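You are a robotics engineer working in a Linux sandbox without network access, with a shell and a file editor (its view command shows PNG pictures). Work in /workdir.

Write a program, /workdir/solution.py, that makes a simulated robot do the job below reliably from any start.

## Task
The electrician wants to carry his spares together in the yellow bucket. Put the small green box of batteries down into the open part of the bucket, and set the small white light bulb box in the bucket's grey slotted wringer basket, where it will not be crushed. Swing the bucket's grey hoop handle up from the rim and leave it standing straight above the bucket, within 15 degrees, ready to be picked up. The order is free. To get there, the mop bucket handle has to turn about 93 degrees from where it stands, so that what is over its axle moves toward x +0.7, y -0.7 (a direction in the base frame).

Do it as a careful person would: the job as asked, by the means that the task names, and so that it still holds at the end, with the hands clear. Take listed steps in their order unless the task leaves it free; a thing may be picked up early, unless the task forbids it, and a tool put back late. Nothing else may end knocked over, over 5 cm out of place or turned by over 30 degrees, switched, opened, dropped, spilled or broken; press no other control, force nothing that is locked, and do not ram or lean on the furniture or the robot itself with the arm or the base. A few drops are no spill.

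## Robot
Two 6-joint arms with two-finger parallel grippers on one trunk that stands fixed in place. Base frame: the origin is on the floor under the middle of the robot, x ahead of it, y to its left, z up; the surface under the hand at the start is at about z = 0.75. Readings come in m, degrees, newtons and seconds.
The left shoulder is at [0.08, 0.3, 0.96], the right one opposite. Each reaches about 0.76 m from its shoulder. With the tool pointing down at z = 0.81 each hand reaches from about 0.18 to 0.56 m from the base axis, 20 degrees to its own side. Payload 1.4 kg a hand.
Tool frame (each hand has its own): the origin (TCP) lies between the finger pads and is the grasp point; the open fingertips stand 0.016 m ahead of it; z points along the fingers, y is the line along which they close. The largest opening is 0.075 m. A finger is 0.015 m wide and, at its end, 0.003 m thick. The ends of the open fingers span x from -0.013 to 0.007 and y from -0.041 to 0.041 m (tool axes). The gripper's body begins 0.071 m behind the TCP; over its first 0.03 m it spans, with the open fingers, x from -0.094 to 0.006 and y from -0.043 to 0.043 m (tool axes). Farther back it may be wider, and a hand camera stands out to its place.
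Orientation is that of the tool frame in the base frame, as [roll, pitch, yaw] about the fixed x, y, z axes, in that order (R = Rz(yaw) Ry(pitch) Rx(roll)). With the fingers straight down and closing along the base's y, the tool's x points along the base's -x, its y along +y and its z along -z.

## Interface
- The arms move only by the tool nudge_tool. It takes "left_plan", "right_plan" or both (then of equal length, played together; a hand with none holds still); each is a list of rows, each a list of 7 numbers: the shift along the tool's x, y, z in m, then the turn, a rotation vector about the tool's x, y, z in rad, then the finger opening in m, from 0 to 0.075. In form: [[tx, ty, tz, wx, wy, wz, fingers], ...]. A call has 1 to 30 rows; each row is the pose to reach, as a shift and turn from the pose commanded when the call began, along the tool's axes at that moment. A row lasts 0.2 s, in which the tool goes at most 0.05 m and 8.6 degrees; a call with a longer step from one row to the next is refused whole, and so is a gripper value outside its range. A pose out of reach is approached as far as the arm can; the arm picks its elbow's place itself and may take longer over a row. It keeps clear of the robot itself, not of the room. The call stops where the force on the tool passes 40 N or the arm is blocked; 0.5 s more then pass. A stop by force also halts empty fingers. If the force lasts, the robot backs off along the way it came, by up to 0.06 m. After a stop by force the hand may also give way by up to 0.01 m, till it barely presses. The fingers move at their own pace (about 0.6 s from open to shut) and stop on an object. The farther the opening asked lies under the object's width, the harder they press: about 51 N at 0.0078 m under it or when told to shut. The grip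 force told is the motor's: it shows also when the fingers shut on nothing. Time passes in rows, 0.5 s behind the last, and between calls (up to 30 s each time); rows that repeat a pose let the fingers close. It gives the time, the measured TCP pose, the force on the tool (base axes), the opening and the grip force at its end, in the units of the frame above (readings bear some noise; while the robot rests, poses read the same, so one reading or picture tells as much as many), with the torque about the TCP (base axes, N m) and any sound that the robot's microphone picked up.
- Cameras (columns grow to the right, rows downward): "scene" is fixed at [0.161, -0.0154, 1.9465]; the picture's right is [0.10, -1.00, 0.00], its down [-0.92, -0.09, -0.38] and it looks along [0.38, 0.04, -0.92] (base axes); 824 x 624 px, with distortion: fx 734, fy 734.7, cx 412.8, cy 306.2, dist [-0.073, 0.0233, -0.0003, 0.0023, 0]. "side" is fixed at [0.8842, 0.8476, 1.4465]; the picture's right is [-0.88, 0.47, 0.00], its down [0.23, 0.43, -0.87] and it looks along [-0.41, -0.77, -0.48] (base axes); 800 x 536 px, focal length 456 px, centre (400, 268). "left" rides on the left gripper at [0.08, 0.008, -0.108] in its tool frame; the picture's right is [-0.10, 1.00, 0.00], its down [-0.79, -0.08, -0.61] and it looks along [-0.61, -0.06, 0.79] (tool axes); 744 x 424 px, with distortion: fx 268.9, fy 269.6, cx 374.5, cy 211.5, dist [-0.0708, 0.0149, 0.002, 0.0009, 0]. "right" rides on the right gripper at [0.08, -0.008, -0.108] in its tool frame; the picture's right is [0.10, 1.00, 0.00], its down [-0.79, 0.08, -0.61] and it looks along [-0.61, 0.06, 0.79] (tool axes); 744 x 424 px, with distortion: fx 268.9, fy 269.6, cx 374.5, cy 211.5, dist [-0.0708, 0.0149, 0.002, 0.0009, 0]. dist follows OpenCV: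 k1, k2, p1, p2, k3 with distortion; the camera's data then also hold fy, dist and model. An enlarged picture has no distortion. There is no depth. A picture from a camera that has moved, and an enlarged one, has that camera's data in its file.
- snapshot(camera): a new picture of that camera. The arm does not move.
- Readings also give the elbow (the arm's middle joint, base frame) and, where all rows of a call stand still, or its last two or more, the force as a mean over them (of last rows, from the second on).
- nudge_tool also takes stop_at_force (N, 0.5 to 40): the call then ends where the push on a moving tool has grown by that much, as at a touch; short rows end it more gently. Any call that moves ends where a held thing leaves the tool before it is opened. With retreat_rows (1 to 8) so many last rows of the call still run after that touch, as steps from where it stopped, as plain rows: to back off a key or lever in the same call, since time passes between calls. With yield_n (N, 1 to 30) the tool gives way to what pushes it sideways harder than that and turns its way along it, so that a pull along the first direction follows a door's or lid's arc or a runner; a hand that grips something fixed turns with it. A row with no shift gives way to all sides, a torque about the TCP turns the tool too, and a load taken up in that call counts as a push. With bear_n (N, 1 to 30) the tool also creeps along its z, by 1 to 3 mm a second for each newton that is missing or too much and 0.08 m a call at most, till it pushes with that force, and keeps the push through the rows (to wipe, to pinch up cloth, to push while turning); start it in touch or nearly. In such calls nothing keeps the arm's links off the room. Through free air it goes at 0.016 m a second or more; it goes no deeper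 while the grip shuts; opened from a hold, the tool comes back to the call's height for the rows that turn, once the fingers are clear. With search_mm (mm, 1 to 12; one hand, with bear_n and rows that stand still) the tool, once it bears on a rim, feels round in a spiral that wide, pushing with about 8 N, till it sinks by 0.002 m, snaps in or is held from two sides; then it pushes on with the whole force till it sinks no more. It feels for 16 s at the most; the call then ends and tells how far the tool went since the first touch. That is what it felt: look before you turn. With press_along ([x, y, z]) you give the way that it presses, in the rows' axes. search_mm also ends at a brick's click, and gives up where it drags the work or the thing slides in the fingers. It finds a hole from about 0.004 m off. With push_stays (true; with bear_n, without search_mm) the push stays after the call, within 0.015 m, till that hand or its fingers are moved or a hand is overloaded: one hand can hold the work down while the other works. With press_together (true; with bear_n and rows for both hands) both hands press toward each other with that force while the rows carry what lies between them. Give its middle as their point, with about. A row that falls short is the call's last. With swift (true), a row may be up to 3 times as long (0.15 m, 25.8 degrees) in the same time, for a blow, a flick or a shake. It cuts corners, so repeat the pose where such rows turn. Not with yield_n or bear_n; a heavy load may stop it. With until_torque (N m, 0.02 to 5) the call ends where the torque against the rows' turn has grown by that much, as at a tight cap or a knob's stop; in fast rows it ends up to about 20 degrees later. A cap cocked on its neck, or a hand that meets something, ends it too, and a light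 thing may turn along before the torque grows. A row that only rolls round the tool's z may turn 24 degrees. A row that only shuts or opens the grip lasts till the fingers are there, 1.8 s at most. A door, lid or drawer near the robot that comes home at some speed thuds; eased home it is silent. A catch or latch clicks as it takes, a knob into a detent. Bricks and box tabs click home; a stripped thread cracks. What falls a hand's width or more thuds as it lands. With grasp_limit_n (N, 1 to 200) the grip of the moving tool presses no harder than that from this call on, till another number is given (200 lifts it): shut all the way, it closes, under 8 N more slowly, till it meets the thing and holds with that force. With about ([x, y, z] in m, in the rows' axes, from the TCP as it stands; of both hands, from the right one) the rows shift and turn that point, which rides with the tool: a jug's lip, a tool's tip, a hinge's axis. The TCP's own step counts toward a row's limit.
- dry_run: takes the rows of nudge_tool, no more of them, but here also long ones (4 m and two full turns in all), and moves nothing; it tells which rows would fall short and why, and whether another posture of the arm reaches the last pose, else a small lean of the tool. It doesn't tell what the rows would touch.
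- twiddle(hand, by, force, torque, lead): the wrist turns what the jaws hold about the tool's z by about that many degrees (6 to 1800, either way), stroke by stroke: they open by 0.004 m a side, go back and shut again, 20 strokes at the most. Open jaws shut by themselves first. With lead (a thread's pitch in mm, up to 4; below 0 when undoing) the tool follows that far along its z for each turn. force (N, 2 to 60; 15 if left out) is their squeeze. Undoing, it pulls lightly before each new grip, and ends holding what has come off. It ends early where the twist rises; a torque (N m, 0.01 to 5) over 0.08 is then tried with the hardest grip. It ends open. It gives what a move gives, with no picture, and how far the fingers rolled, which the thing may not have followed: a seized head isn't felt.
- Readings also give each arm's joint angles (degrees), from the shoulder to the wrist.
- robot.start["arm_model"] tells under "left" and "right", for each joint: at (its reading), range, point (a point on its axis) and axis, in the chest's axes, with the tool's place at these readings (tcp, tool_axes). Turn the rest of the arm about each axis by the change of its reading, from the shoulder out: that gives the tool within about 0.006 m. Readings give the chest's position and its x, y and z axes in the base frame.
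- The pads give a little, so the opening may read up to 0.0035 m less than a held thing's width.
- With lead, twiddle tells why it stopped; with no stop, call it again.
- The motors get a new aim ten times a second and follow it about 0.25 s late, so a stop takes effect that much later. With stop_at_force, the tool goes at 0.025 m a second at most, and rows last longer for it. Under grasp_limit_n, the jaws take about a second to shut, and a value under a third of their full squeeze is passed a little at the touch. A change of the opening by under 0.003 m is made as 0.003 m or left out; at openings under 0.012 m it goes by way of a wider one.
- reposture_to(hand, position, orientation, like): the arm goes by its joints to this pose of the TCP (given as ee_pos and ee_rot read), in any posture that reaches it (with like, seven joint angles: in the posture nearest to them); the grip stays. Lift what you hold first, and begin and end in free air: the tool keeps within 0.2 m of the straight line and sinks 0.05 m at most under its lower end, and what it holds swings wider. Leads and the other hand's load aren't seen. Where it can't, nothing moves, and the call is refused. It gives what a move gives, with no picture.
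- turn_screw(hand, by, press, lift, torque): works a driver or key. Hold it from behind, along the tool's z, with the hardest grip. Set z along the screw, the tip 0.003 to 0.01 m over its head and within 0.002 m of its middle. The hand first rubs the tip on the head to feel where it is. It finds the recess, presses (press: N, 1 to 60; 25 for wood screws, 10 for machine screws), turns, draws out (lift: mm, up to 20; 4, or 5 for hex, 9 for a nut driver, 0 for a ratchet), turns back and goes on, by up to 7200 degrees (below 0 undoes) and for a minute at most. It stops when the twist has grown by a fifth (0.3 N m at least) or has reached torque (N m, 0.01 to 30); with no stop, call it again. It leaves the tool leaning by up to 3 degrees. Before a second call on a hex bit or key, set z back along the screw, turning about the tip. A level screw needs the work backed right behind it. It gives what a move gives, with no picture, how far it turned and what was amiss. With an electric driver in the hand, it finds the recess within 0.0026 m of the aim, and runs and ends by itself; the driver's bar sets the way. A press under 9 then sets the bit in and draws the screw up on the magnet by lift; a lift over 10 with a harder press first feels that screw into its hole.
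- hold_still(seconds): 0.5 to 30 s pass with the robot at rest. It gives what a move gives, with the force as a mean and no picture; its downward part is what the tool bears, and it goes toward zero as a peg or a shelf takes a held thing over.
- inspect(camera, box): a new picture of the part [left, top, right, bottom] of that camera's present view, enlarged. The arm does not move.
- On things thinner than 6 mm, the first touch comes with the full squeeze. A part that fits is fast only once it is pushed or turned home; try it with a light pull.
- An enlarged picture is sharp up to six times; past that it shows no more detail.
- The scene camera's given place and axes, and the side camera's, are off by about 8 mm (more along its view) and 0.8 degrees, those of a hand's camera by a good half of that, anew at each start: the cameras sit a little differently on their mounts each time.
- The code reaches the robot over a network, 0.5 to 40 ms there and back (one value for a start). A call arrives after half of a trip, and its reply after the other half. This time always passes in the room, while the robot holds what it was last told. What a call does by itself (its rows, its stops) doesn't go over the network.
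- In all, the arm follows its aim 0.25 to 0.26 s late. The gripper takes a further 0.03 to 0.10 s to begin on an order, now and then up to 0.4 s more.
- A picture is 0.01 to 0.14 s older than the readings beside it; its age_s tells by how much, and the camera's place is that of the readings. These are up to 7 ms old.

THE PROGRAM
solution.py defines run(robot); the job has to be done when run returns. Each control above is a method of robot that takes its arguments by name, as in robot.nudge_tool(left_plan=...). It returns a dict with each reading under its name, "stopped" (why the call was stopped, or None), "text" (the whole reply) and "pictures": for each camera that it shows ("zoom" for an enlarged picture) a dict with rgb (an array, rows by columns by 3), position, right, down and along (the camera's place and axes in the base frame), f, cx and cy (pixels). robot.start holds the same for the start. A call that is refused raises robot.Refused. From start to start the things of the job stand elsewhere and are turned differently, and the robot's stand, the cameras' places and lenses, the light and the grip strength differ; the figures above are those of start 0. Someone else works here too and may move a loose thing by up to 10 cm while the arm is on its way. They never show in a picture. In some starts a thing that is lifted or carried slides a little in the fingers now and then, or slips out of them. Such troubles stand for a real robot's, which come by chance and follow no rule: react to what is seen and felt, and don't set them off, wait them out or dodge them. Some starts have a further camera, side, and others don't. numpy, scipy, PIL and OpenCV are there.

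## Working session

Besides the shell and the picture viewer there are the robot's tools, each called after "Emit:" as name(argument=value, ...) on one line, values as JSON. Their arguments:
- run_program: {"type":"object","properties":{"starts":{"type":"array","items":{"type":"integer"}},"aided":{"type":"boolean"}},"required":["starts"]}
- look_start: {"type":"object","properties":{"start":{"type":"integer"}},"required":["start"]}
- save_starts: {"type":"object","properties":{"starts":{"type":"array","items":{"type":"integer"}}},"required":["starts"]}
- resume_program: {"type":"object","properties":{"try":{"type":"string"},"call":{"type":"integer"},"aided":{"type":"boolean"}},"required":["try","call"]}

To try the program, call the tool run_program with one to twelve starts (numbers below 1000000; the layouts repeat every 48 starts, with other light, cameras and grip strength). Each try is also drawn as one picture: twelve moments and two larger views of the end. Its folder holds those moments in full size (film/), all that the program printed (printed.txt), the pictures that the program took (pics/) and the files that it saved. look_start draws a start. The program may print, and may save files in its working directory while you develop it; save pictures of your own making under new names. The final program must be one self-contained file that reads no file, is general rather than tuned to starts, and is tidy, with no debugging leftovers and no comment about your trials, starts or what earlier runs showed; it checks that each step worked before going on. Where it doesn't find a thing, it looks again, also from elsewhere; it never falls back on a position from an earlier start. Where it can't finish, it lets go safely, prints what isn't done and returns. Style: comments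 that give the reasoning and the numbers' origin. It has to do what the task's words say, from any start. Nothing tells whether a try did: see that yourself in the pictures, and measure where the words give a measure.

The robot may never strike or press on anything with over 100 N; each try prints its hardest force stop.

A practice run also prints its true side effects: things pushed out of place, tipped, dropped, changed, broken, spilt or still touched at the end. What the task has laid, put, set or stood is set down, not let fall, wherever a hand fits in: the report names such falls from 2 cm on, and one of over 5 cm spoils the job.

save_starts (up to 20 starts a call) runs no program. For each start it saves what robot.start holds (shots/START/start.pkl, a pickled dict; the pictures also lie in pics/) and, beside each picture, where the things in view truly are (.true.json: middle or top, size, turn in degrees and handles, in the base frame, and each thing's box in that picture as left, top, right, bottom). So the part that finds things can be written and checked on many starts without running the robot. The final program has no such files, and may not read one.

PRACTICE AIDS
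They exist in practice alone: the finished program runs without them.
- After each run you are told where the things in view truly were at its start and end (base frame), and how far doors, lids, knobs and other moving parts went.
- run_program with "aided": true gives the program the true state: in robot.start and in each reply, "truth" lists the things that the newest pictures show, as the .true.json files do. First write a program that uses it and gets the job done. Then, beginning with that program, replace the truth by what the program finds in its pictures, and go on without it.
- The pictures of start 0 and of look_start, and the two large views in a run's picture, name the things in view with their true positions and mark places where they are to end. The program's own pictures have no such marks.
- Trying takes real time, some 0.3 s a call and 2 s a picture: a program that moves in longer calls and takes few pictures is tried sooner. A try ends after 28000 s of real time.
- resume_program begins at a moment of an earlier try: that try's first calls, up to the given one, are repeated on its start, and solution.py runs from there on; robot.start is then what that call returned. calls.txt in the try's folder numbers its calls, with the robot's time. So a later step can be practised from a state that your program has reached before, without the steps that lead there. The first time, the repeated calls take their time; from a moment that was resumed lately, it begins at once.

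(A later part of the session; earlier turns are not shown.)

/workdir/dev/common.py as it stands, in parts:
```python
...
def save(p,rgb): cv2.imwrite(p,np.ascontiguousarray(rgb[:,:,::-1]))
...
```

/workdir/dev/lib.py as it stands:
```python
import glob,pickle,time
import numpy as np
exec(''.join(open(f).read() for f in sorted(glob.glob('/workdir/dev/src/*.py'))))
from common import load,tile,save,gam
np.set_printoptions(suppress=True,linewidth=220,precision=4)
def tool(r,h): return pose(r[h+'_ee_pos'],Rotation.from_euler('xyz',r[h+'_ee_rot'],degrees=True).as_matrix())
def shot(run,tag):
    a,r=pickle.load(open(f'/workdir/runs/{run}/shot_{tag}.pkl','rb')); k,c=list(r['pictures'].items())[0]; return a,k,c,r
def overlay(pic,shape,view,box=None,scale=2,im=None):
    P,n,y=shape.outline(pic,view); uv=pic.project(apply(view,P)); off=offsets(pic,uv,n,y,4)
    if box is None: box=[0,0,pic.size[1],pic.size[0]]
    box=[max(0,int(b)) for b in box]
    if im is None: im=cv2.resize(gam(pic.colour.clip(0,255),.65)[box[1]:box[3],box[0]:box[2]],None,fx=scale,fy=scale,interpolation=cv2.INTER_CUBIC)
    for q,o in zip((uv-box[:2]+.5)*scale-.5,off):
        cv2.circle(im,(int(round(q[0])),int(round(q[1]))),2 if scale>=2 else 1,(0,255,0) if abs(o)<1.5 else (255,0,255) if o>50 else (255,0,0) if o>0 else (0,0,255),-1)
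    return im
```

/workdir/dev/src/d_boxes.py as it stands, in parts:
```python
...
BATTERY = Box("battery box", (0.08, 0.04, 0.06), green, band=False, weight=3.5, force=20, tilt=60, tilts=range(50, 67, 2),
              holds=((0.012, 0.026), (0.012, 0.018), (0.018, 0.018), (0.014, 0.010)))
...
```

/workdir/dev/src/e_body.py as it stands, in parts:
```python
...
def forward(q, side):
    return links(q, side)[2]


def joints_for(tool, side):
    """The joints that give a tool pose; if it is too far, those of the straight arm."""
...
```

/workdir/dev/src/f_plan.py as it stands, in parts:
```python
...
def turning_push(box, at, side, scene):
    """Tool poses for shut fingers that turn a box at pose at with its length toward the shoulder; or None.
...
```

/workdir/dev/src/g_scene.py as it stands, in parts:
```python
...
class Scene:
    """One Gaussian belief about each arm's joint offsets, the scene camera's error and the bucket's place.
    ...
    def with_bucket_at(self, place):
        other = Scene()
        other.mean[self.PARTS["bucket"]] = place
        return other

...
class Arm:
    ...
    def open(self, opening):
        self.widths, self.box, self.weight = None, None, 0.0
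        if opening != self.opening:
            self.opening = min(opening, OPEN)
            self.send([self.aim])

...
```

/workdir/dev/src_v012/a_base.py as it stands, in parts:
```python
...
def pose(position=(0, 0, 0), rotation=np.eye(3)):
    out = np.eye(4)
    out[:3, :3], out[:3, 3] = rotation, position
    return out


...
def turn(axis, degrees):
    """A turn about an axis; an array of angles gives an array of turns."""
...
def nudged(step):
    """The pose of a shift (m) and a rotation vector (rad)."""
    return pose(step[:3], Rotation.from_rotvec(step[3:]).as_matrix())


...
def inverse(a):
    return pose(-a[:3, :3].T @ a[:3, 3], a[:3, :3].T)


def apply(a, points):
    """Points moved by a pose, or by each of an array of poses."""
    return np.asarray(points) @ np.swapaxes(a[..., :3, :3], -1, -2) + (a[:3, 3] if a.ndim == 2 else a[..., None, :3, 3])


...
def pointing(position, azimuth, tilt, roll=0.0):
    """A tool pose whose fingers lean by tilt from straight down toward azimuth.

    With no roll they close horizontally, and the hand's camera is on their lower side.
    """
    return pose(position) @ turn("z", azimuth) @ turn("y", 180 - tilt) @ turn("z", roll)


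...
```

View /workdir/dev/o.png

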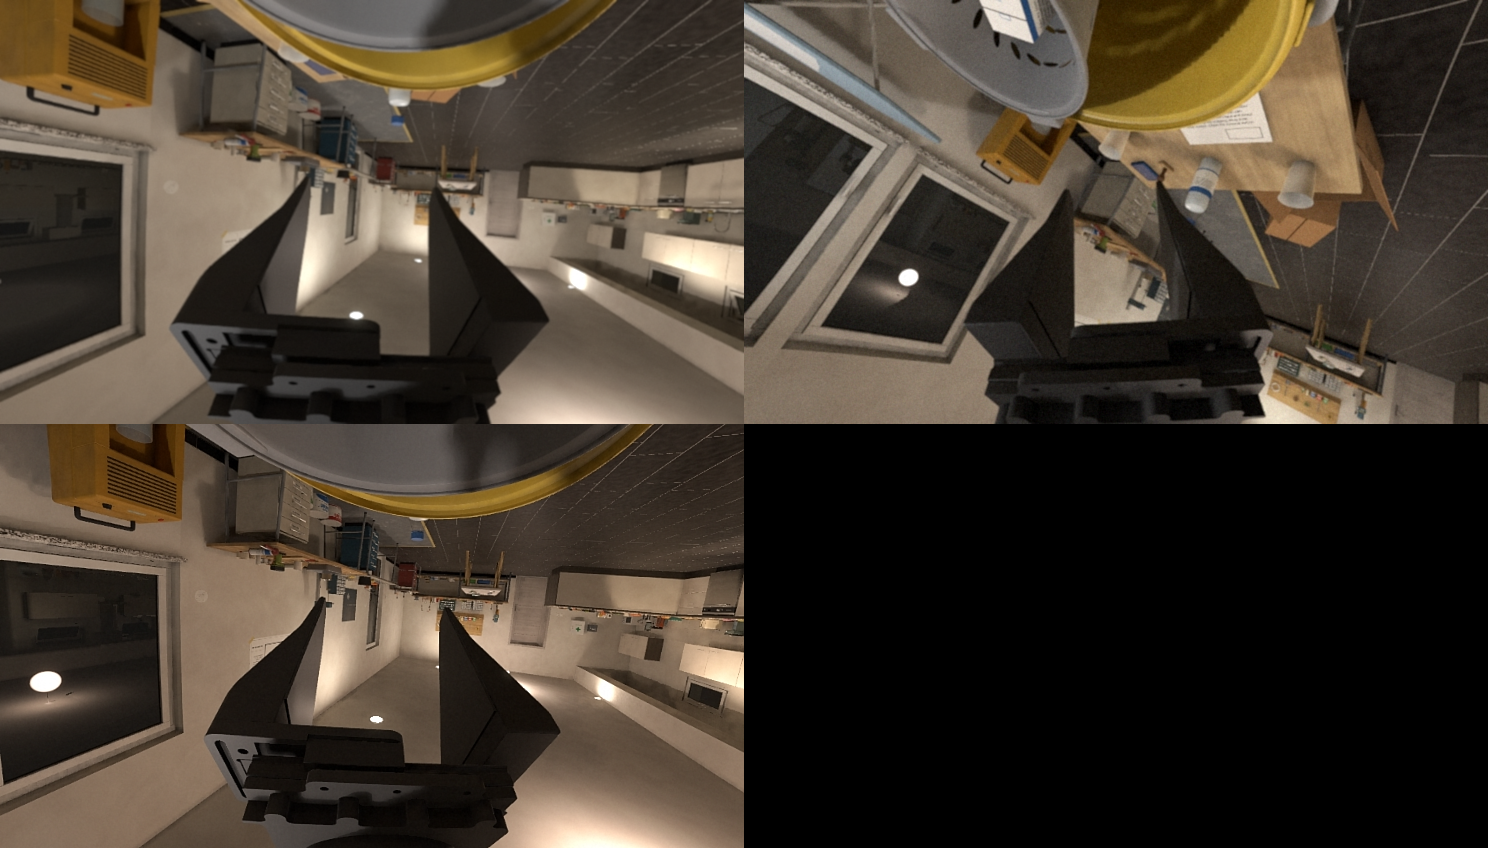

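```bash
cd /workdir/dev; for s in 0 18 22 41; do echo == $s; grep -E "see_box|in_hand|handle (True|False)|open 0.000" ../runs/012_start$s/printed.txt | cut -c1-175 | tail -16; done
```

```text
== 0
 140.8 #99     open 0.000
 148.7 #104   handle False load 
 151.1 #107   see_box [0.7672 0.3281 0.78  ] yaw 63.8 up [0.01 0.   1.  ] true ([0.757, 0.343, 0.78], 64.0, 0)
 154.0 #109    see_box [0.764  0.326  0.7827] yaw 63.5 up [ 0.01 -0.    1.  ] true ([0.757, 0.343, 0.78], 64.0, 0)
 158.8 #113    open 0.000
 167.5 #119   handle False load 
 170.1 #122   see_box [0.7685 0.3309 0.7784] yaw 62.1 up [0.01 0.01 1.  ] true ([0.758, 0.345, 0.78], 63.0, 0)
 173.3 #124    see_box [0.7711 0.3315 0.7818] yaw 62.5 up [ 0.01 -0.01  1.  ] true ([0.758, 0.345, 0.78], 63.0, 0)
 177.1 #126    open 0.000
 185.0 #131   handle False load 
 230.5 #161   see_box [0.7719 0.3444 0.7798] yaw 56.0 up [-0.    0.01  1.  ] true ([0.763, 0.357, 0.78], 58.0, 0)
 233.6 #163    see_box [0.7712 0.3431 0.7828] yaw 57.5 up [0.01 0.01 1.  ] true ([0.763, 0.357, 0.78], 58.0, 0)
 243.9 #169   handle True load [0.0083 0.     0.0292] yaw 179.1 up [ 0.91 -0.01 -0.42]
 249.8 #171   in_hand step [-0.0027 -0.0001  0.0149 -0.0055  0.2325 -0.0073] like 0.50 true ([0.509, 0.086, 1.123], -2.0, 43)
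 254.2 #175   in_hand step [ 0.0003 -0.0002 -0.0005 -0.0062  0.0349  0.0024] like 0.48 true ([0.504, 0.093, 1.108], -1.0, 43)
 257.3 #178   in_hand step [-0.0011  0.0005  0.0016 -0.0004 -0.1115 -0.0059] like 0.55 true ([0.502, 0.082, 1.053], -2.0, 49)
== 18
  89.5 #52    in_hand step [0. 0. 0. 0. 0. 0.] like 0.66 true ([0.613, -0.068, 1.094], 23.0, 19)
  94.4 #57    in_hand step [0. 0. 0. 0. 0. 0.] like 0.67 true ([0.607, -0.071, 1.029], 23.0, 10)
 121.3 #80    see_box [0.7566 0.2825 0.7771] yaw 130.1 up [ 0.   -0.01  1.  ] true ([0.758, 0.288, 0.78], -49.0, 0)
 170.3 #110   see_box [0.7568 0.2819 0.7774] yaw 130.3 up [ 0.   -0.01  1.  ] true ([0.758, 0.288, 0.78], -49.0, 0)
 173.9 #112    see_box [0.7559 0.2814 0.7784] yaw 130.1 up [-0.01 -0.01  1.  ] true ([0.758, 0.288, 0.78], -49.0, 0)
 181.9 #117   handle False load 
 184.0 #119   see_box [0.7572 0.2811 0.7782] yaw 130.2 up [-0.   -0.01  1.  ] true ([0.758, 0.288, 0.78], -49.0, 0)
 187.7 #121    see_box [0.7556 0.2825 0.7782] yaw 130.2 up [-0.01 -0.01  1.  ] true ([0.758, 0.288, 0.78], -49.0, 0)
 198.5 #127   handle True load [-0.0017  0.      0.0234] yaw 0.1 up [-0.87 -0.   -0.49]
 206.2 #130   in_hand step [-0. -0.  0.  0.  0.  0.] like 0.40 true ([0.552, 0.123, 1.133], 2.0, 39)
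 211.5 #133   in_hand step [-0.0018  0.0003  0.0102 -0.0018  0.243   0.0018] like 0.51 true ([0.546, 0.123, 1.096], 5.0, 42)
 215.5 #137   in_hand step [ 0.0001 -0.0001 -0.0001 -0.0018  0.0063 -0.0016] like 0.54 true ([0.545, 0.112, 1.045], 6.0, 47)
 242.8 #157   in_hand step [ 0.0007 -0.     -0.0007  0.0028  0.0263  0.0056] like 0.53 true ([0.562, 0.118, 1.118], 3.0, 39)
 257.0 #163   in_hand step [-0.0008  0.0002  0.0007  0.0011 -0.0423 -0.0085] like 0.56 true ([0.56, 0.121, 1.119], 3.0, 39)
 262.6 #167   in_hand step [-0.0002 -0.      0.0002 -0.003   0.0034  0.0022] like 0.53 true ([0.548, 0.128, 1.106], 5.0, 40)
 267.6 #172   in_hand step [-0.0003  0.0003  0.0003 -0.0054 -0.0205 -0.0062] like 0.55 true ([0.547, 0.116, 1.05], 5.0, 46)
== 22
 108.9 #48    see_box None true ([0.278, -0.186, 0.8], 45.0, 0)
 131.2 #57    see_box None true ([0.278, -0.186, 0.8], 45.0, 0)
 157.4 #68    see_box [ 1.0569 -0.4421  0.7972] yaw 76.1 up [0. 0. 1.] true ([0.278, -0.186, 0.8], 45.0, 0)
 183.1 #78    see_box None true ([0.278, -0.186, 0.8], 45.0, 0)
 204.6 #87    see_box None true ([0.278, -0.186, 0.8], 45.0, 0)
 229.8 #98    see_box [ 1.0563 -0.4558  0.8037] yaw 58.4 up [0. 0. 1.] true ([0.278, -0.186, 0.8], 45.0, 0)
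 255.4 #108   see_box None true ([0.278, -0.186, 0.8], 45.0, 0)
 277.2 #117   see_box None true ([0.278, -0.186, 0.8], 45.0, 0)
 302.6 #128   see_box [ 1.1294 -0.4555  0.7621] yaw 76.7 up [-0.    1.   -0.01] true ([0.278, -0.186, 0.8], 45.0, 0)
 316.2 #138   see_box [0.714  0.3408 0.7742] yaw 128.9 up [ 0.01 -0.01  1.  ] true ([0.721, 0.327, 0.78], -52.0, 0)
 361.7 #165   see_box [0.7218 0.344  0.775 ] yaw 127.3 up [-0.01  0.01  1.  ] true ([0.721, 0.327, 0.78], -52.0, 0)
 365.7 #167    see_box [0.7152 0.3421 0.7747] yaw 132.4 up [-0.   -0.01  1.  ] true ([0.721, 0.327, 0.78], -52.0, 0)
 376.6 #173   handle True load [0.0064 0.     0.0272] yaw 0.0 up [-0.86  0.   -0.51]
 384.4 #176   in_hand step [-0.0043 -0.0004  0.0008  0.0008  0.0369  0.0151] like 0.59 true ([0.488, 0.045, 1.13], -8.0, 40)
 390.8 #181   in_hand step [-0.0002 -0.      0.      0.0024 -0.022   0.0017] like 0.64 true ([0.484, 0.053, 1.104], -6.0, 40)
 395.2 #185   in_hand step [ 0.0001  0.      0.0006  0.0081  0.0404 -0.0039] like 0.58 true ([0.48, 0.042, 1.043], -6.0, 47)
== 41
 214.0 #152   see_box [ 0.283  -0.1843  0.7977] yaw 45.1 up [0. 0. 1.] true ([0.278, -0.186, 0.8], 45.0, 0)
 216.0 #154    see_box [ 0.2831 -0.1837  0.7972] yaw 45.4 up [0.01 0.   1.  ] true ([0.278, -0.186, 0.8], 45.0, 0)
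 219.4 #157   handle False load 
 220.1 #159   see_box [ 0.2832 -0.1837  0.7973] yaw 45.5 up [0.01 0.01 1.  ] true ([0.278, -0.186, 0.8], 45.0, 0)
 221.9 #161    see_box [ 0.2834 -0.1835  0.7972] yaw 45.5 up [0.01 0.01 1.  ] true ([0.278, -0.186, 0.8], 45.0, 0)
 225.3 #164   handle False load 
 226.1 #166   see_box [ 0.2831 -0.1833  0.7971] yaw 45.6 up [0.01 0.   1.  ] true ([0.278, -0.186, 0.8], 45.0, 0)
 228.1 #168    see_box [ 0.2831 -0.1832  0.7971] yaw 45.5 up [0.01 0.   1.  ] true ([0.278, -0.186, 0.8], 45.0, 0)
 231.7 #171   handle False load 
 245.1 #181   see_box [0.6867 0.3202 0.777 ] yaw -1.7 up [-0.  0.  1.] true ([0.681, 0.32, 0.78], -3.0, 0)
 292.4 #210   see_box [0.6869 0.3225 0.7769] yaw -1.7 up [-0.  0.  1.] true ([0.681, 0.32, 0.78], -3.0, 0)
 295.1 #212    see_box [0.6862 0.3237 0.7786] yaw 0.1 up [0. 0. 1.] true ([0.681, 0.32, 0.78], -3.0, 0)
 307.2 #219   handle True load [0.0003 0.     0.0246] yaw 180.0 up [ 0.86 -0.   -0.51]
 312.5 #221   in_hand step [-0.  0.  0.  0.  0.  0.] like 0.47 true ([0.485, 0.053, 1.129], -6.0, 38)
 317.2 #225   in_hand step [-0.  0.  0.  0.  0.  0.] like 0.47 true ([0.48, 0.053, 1.096], -5.0, 39)
 320.5 #228   in_hand step [-0.  0.  0.  0.  0.  0.] like 0.43 true ([0.472, 0.044, 1.044], -5.0, 45)
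```

```bash
cd /workdir/dev; cat > t44.py <<'E'
from lib import *
sc=Scene().with_bucket_at([.579,-.027,45])
for at in (pose((.7635,.3257,.7826))@turn('z',63.6),pose((.7559,.2814,.7784))@turn('z',130.1)):
    T=turning_push(BATTERY,at,1,sc)
    for t in T: print((apply(inverse(at)@t,[(-.013,0,.016),(.007,0,.016)])*1e3).round(1).tolist(), joints_for(t,1).round())
# in-hand check
for q,ld,steps,tru in (([16,32,33,70,87,44],(60,),[(-0.0018,0.0003,0.0102,-0.0018,0.243,0.0018)],39),([22,29,36,72,88,43],(65,),[(-0.0027,-0.0001,0.0149,-0.0055,0.2325,-0.0073)],43),([25,27,39,72,86,43],(59.3,),[(-0.0043,-0.0004,0.0008,0.0008,0.0369,0.0151)],40)):
    L=inverse(pointing((0,0,0),0,ld[0])); T=forward(np.array(q,float),1)
    print([np.degrees(np.arccos((T@l)[2,2])).round(1) for l in (L,nudged(np.array(steps[0]))@L)],tru)
E
OMP_NUM_THREADS=1 python t44.py;  python - <<'E'
from PIL import Image
import numpy as np
fs=['012_start0/pics/085_left','012_start0/pics/201_left','012_start18/pics/132_left','012_start18/pics/156_left']
ims=[np.array(Image.open('../runs/'+f+'.png').convert('RGB')) for f in fs]
Image.fromarray(np.vstack([np.hstack(ims[:2]),np.hstack(ims[2:])])).save('o.png')
E
```

```text
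[[-75.4, 28.2, 60.3], [-85.0, 36.7, 44.9]] [  8.  57.  62.  15. 113.  20.]
[[-52.4, 7.9, 4.5], [-62.1, 16.4, -10.8]] [  6.  71.  49.  14. 111.  19.]
[[-40.4, 7.9, 4.5], [-50.1, 16.4, -10.8]] [  5.  72.  46.  15. 111.  18.]
[[-31.9, 19.2, 4.5], [-41.5, 27.8, -10.8]] [  4.  69.  51.  12. 110.  17.]
[[-20.9, 28.3, 4.5], [-30.5, 36.9, -10.8]] [  3.  68.  54.  10. 109.  16.]
[[-8.1, 34.7, 4.5], [-17.7, 43.2, -10.8]] [  1.  68.  55.  10. 108.  15.]
[[78.8, 23.3, 60.3], [90.1, 29.4, 44.9]] [ -8.  53.  71.  10.  68. -20.]
[[51.8, 8.7, 4.5], [63.1, 14.9, -10.8]] [ -6.  65.  60.   8.  69. -19.]
[[39.8, 8.7, 4.5], [51.1, 14.9, -10.8]] [ -5.  67.  57.   9.  70. -18.]
[[31.2, 20.1, 4.5], [42.6, 26.2, -10.8]] [ -4.  66.  59.   8.  71. -17.]
[[20.3, 29.2, 4.5], [31.6, 35.3, -10.8]] [ -2.  66.  60.   7.  72. -16.]
[[7.5, 35.6, 4.5], [18.8, 41.7, -10.8]] [ -1.  67.  58.   7.  73. -15.]
[np.float64(39.5), np.float64(48.6)] 39
[np.float64(41.8), np.float64(51.9)] 43
[np.float64(39.7), np.float64(40.6)] 40
```

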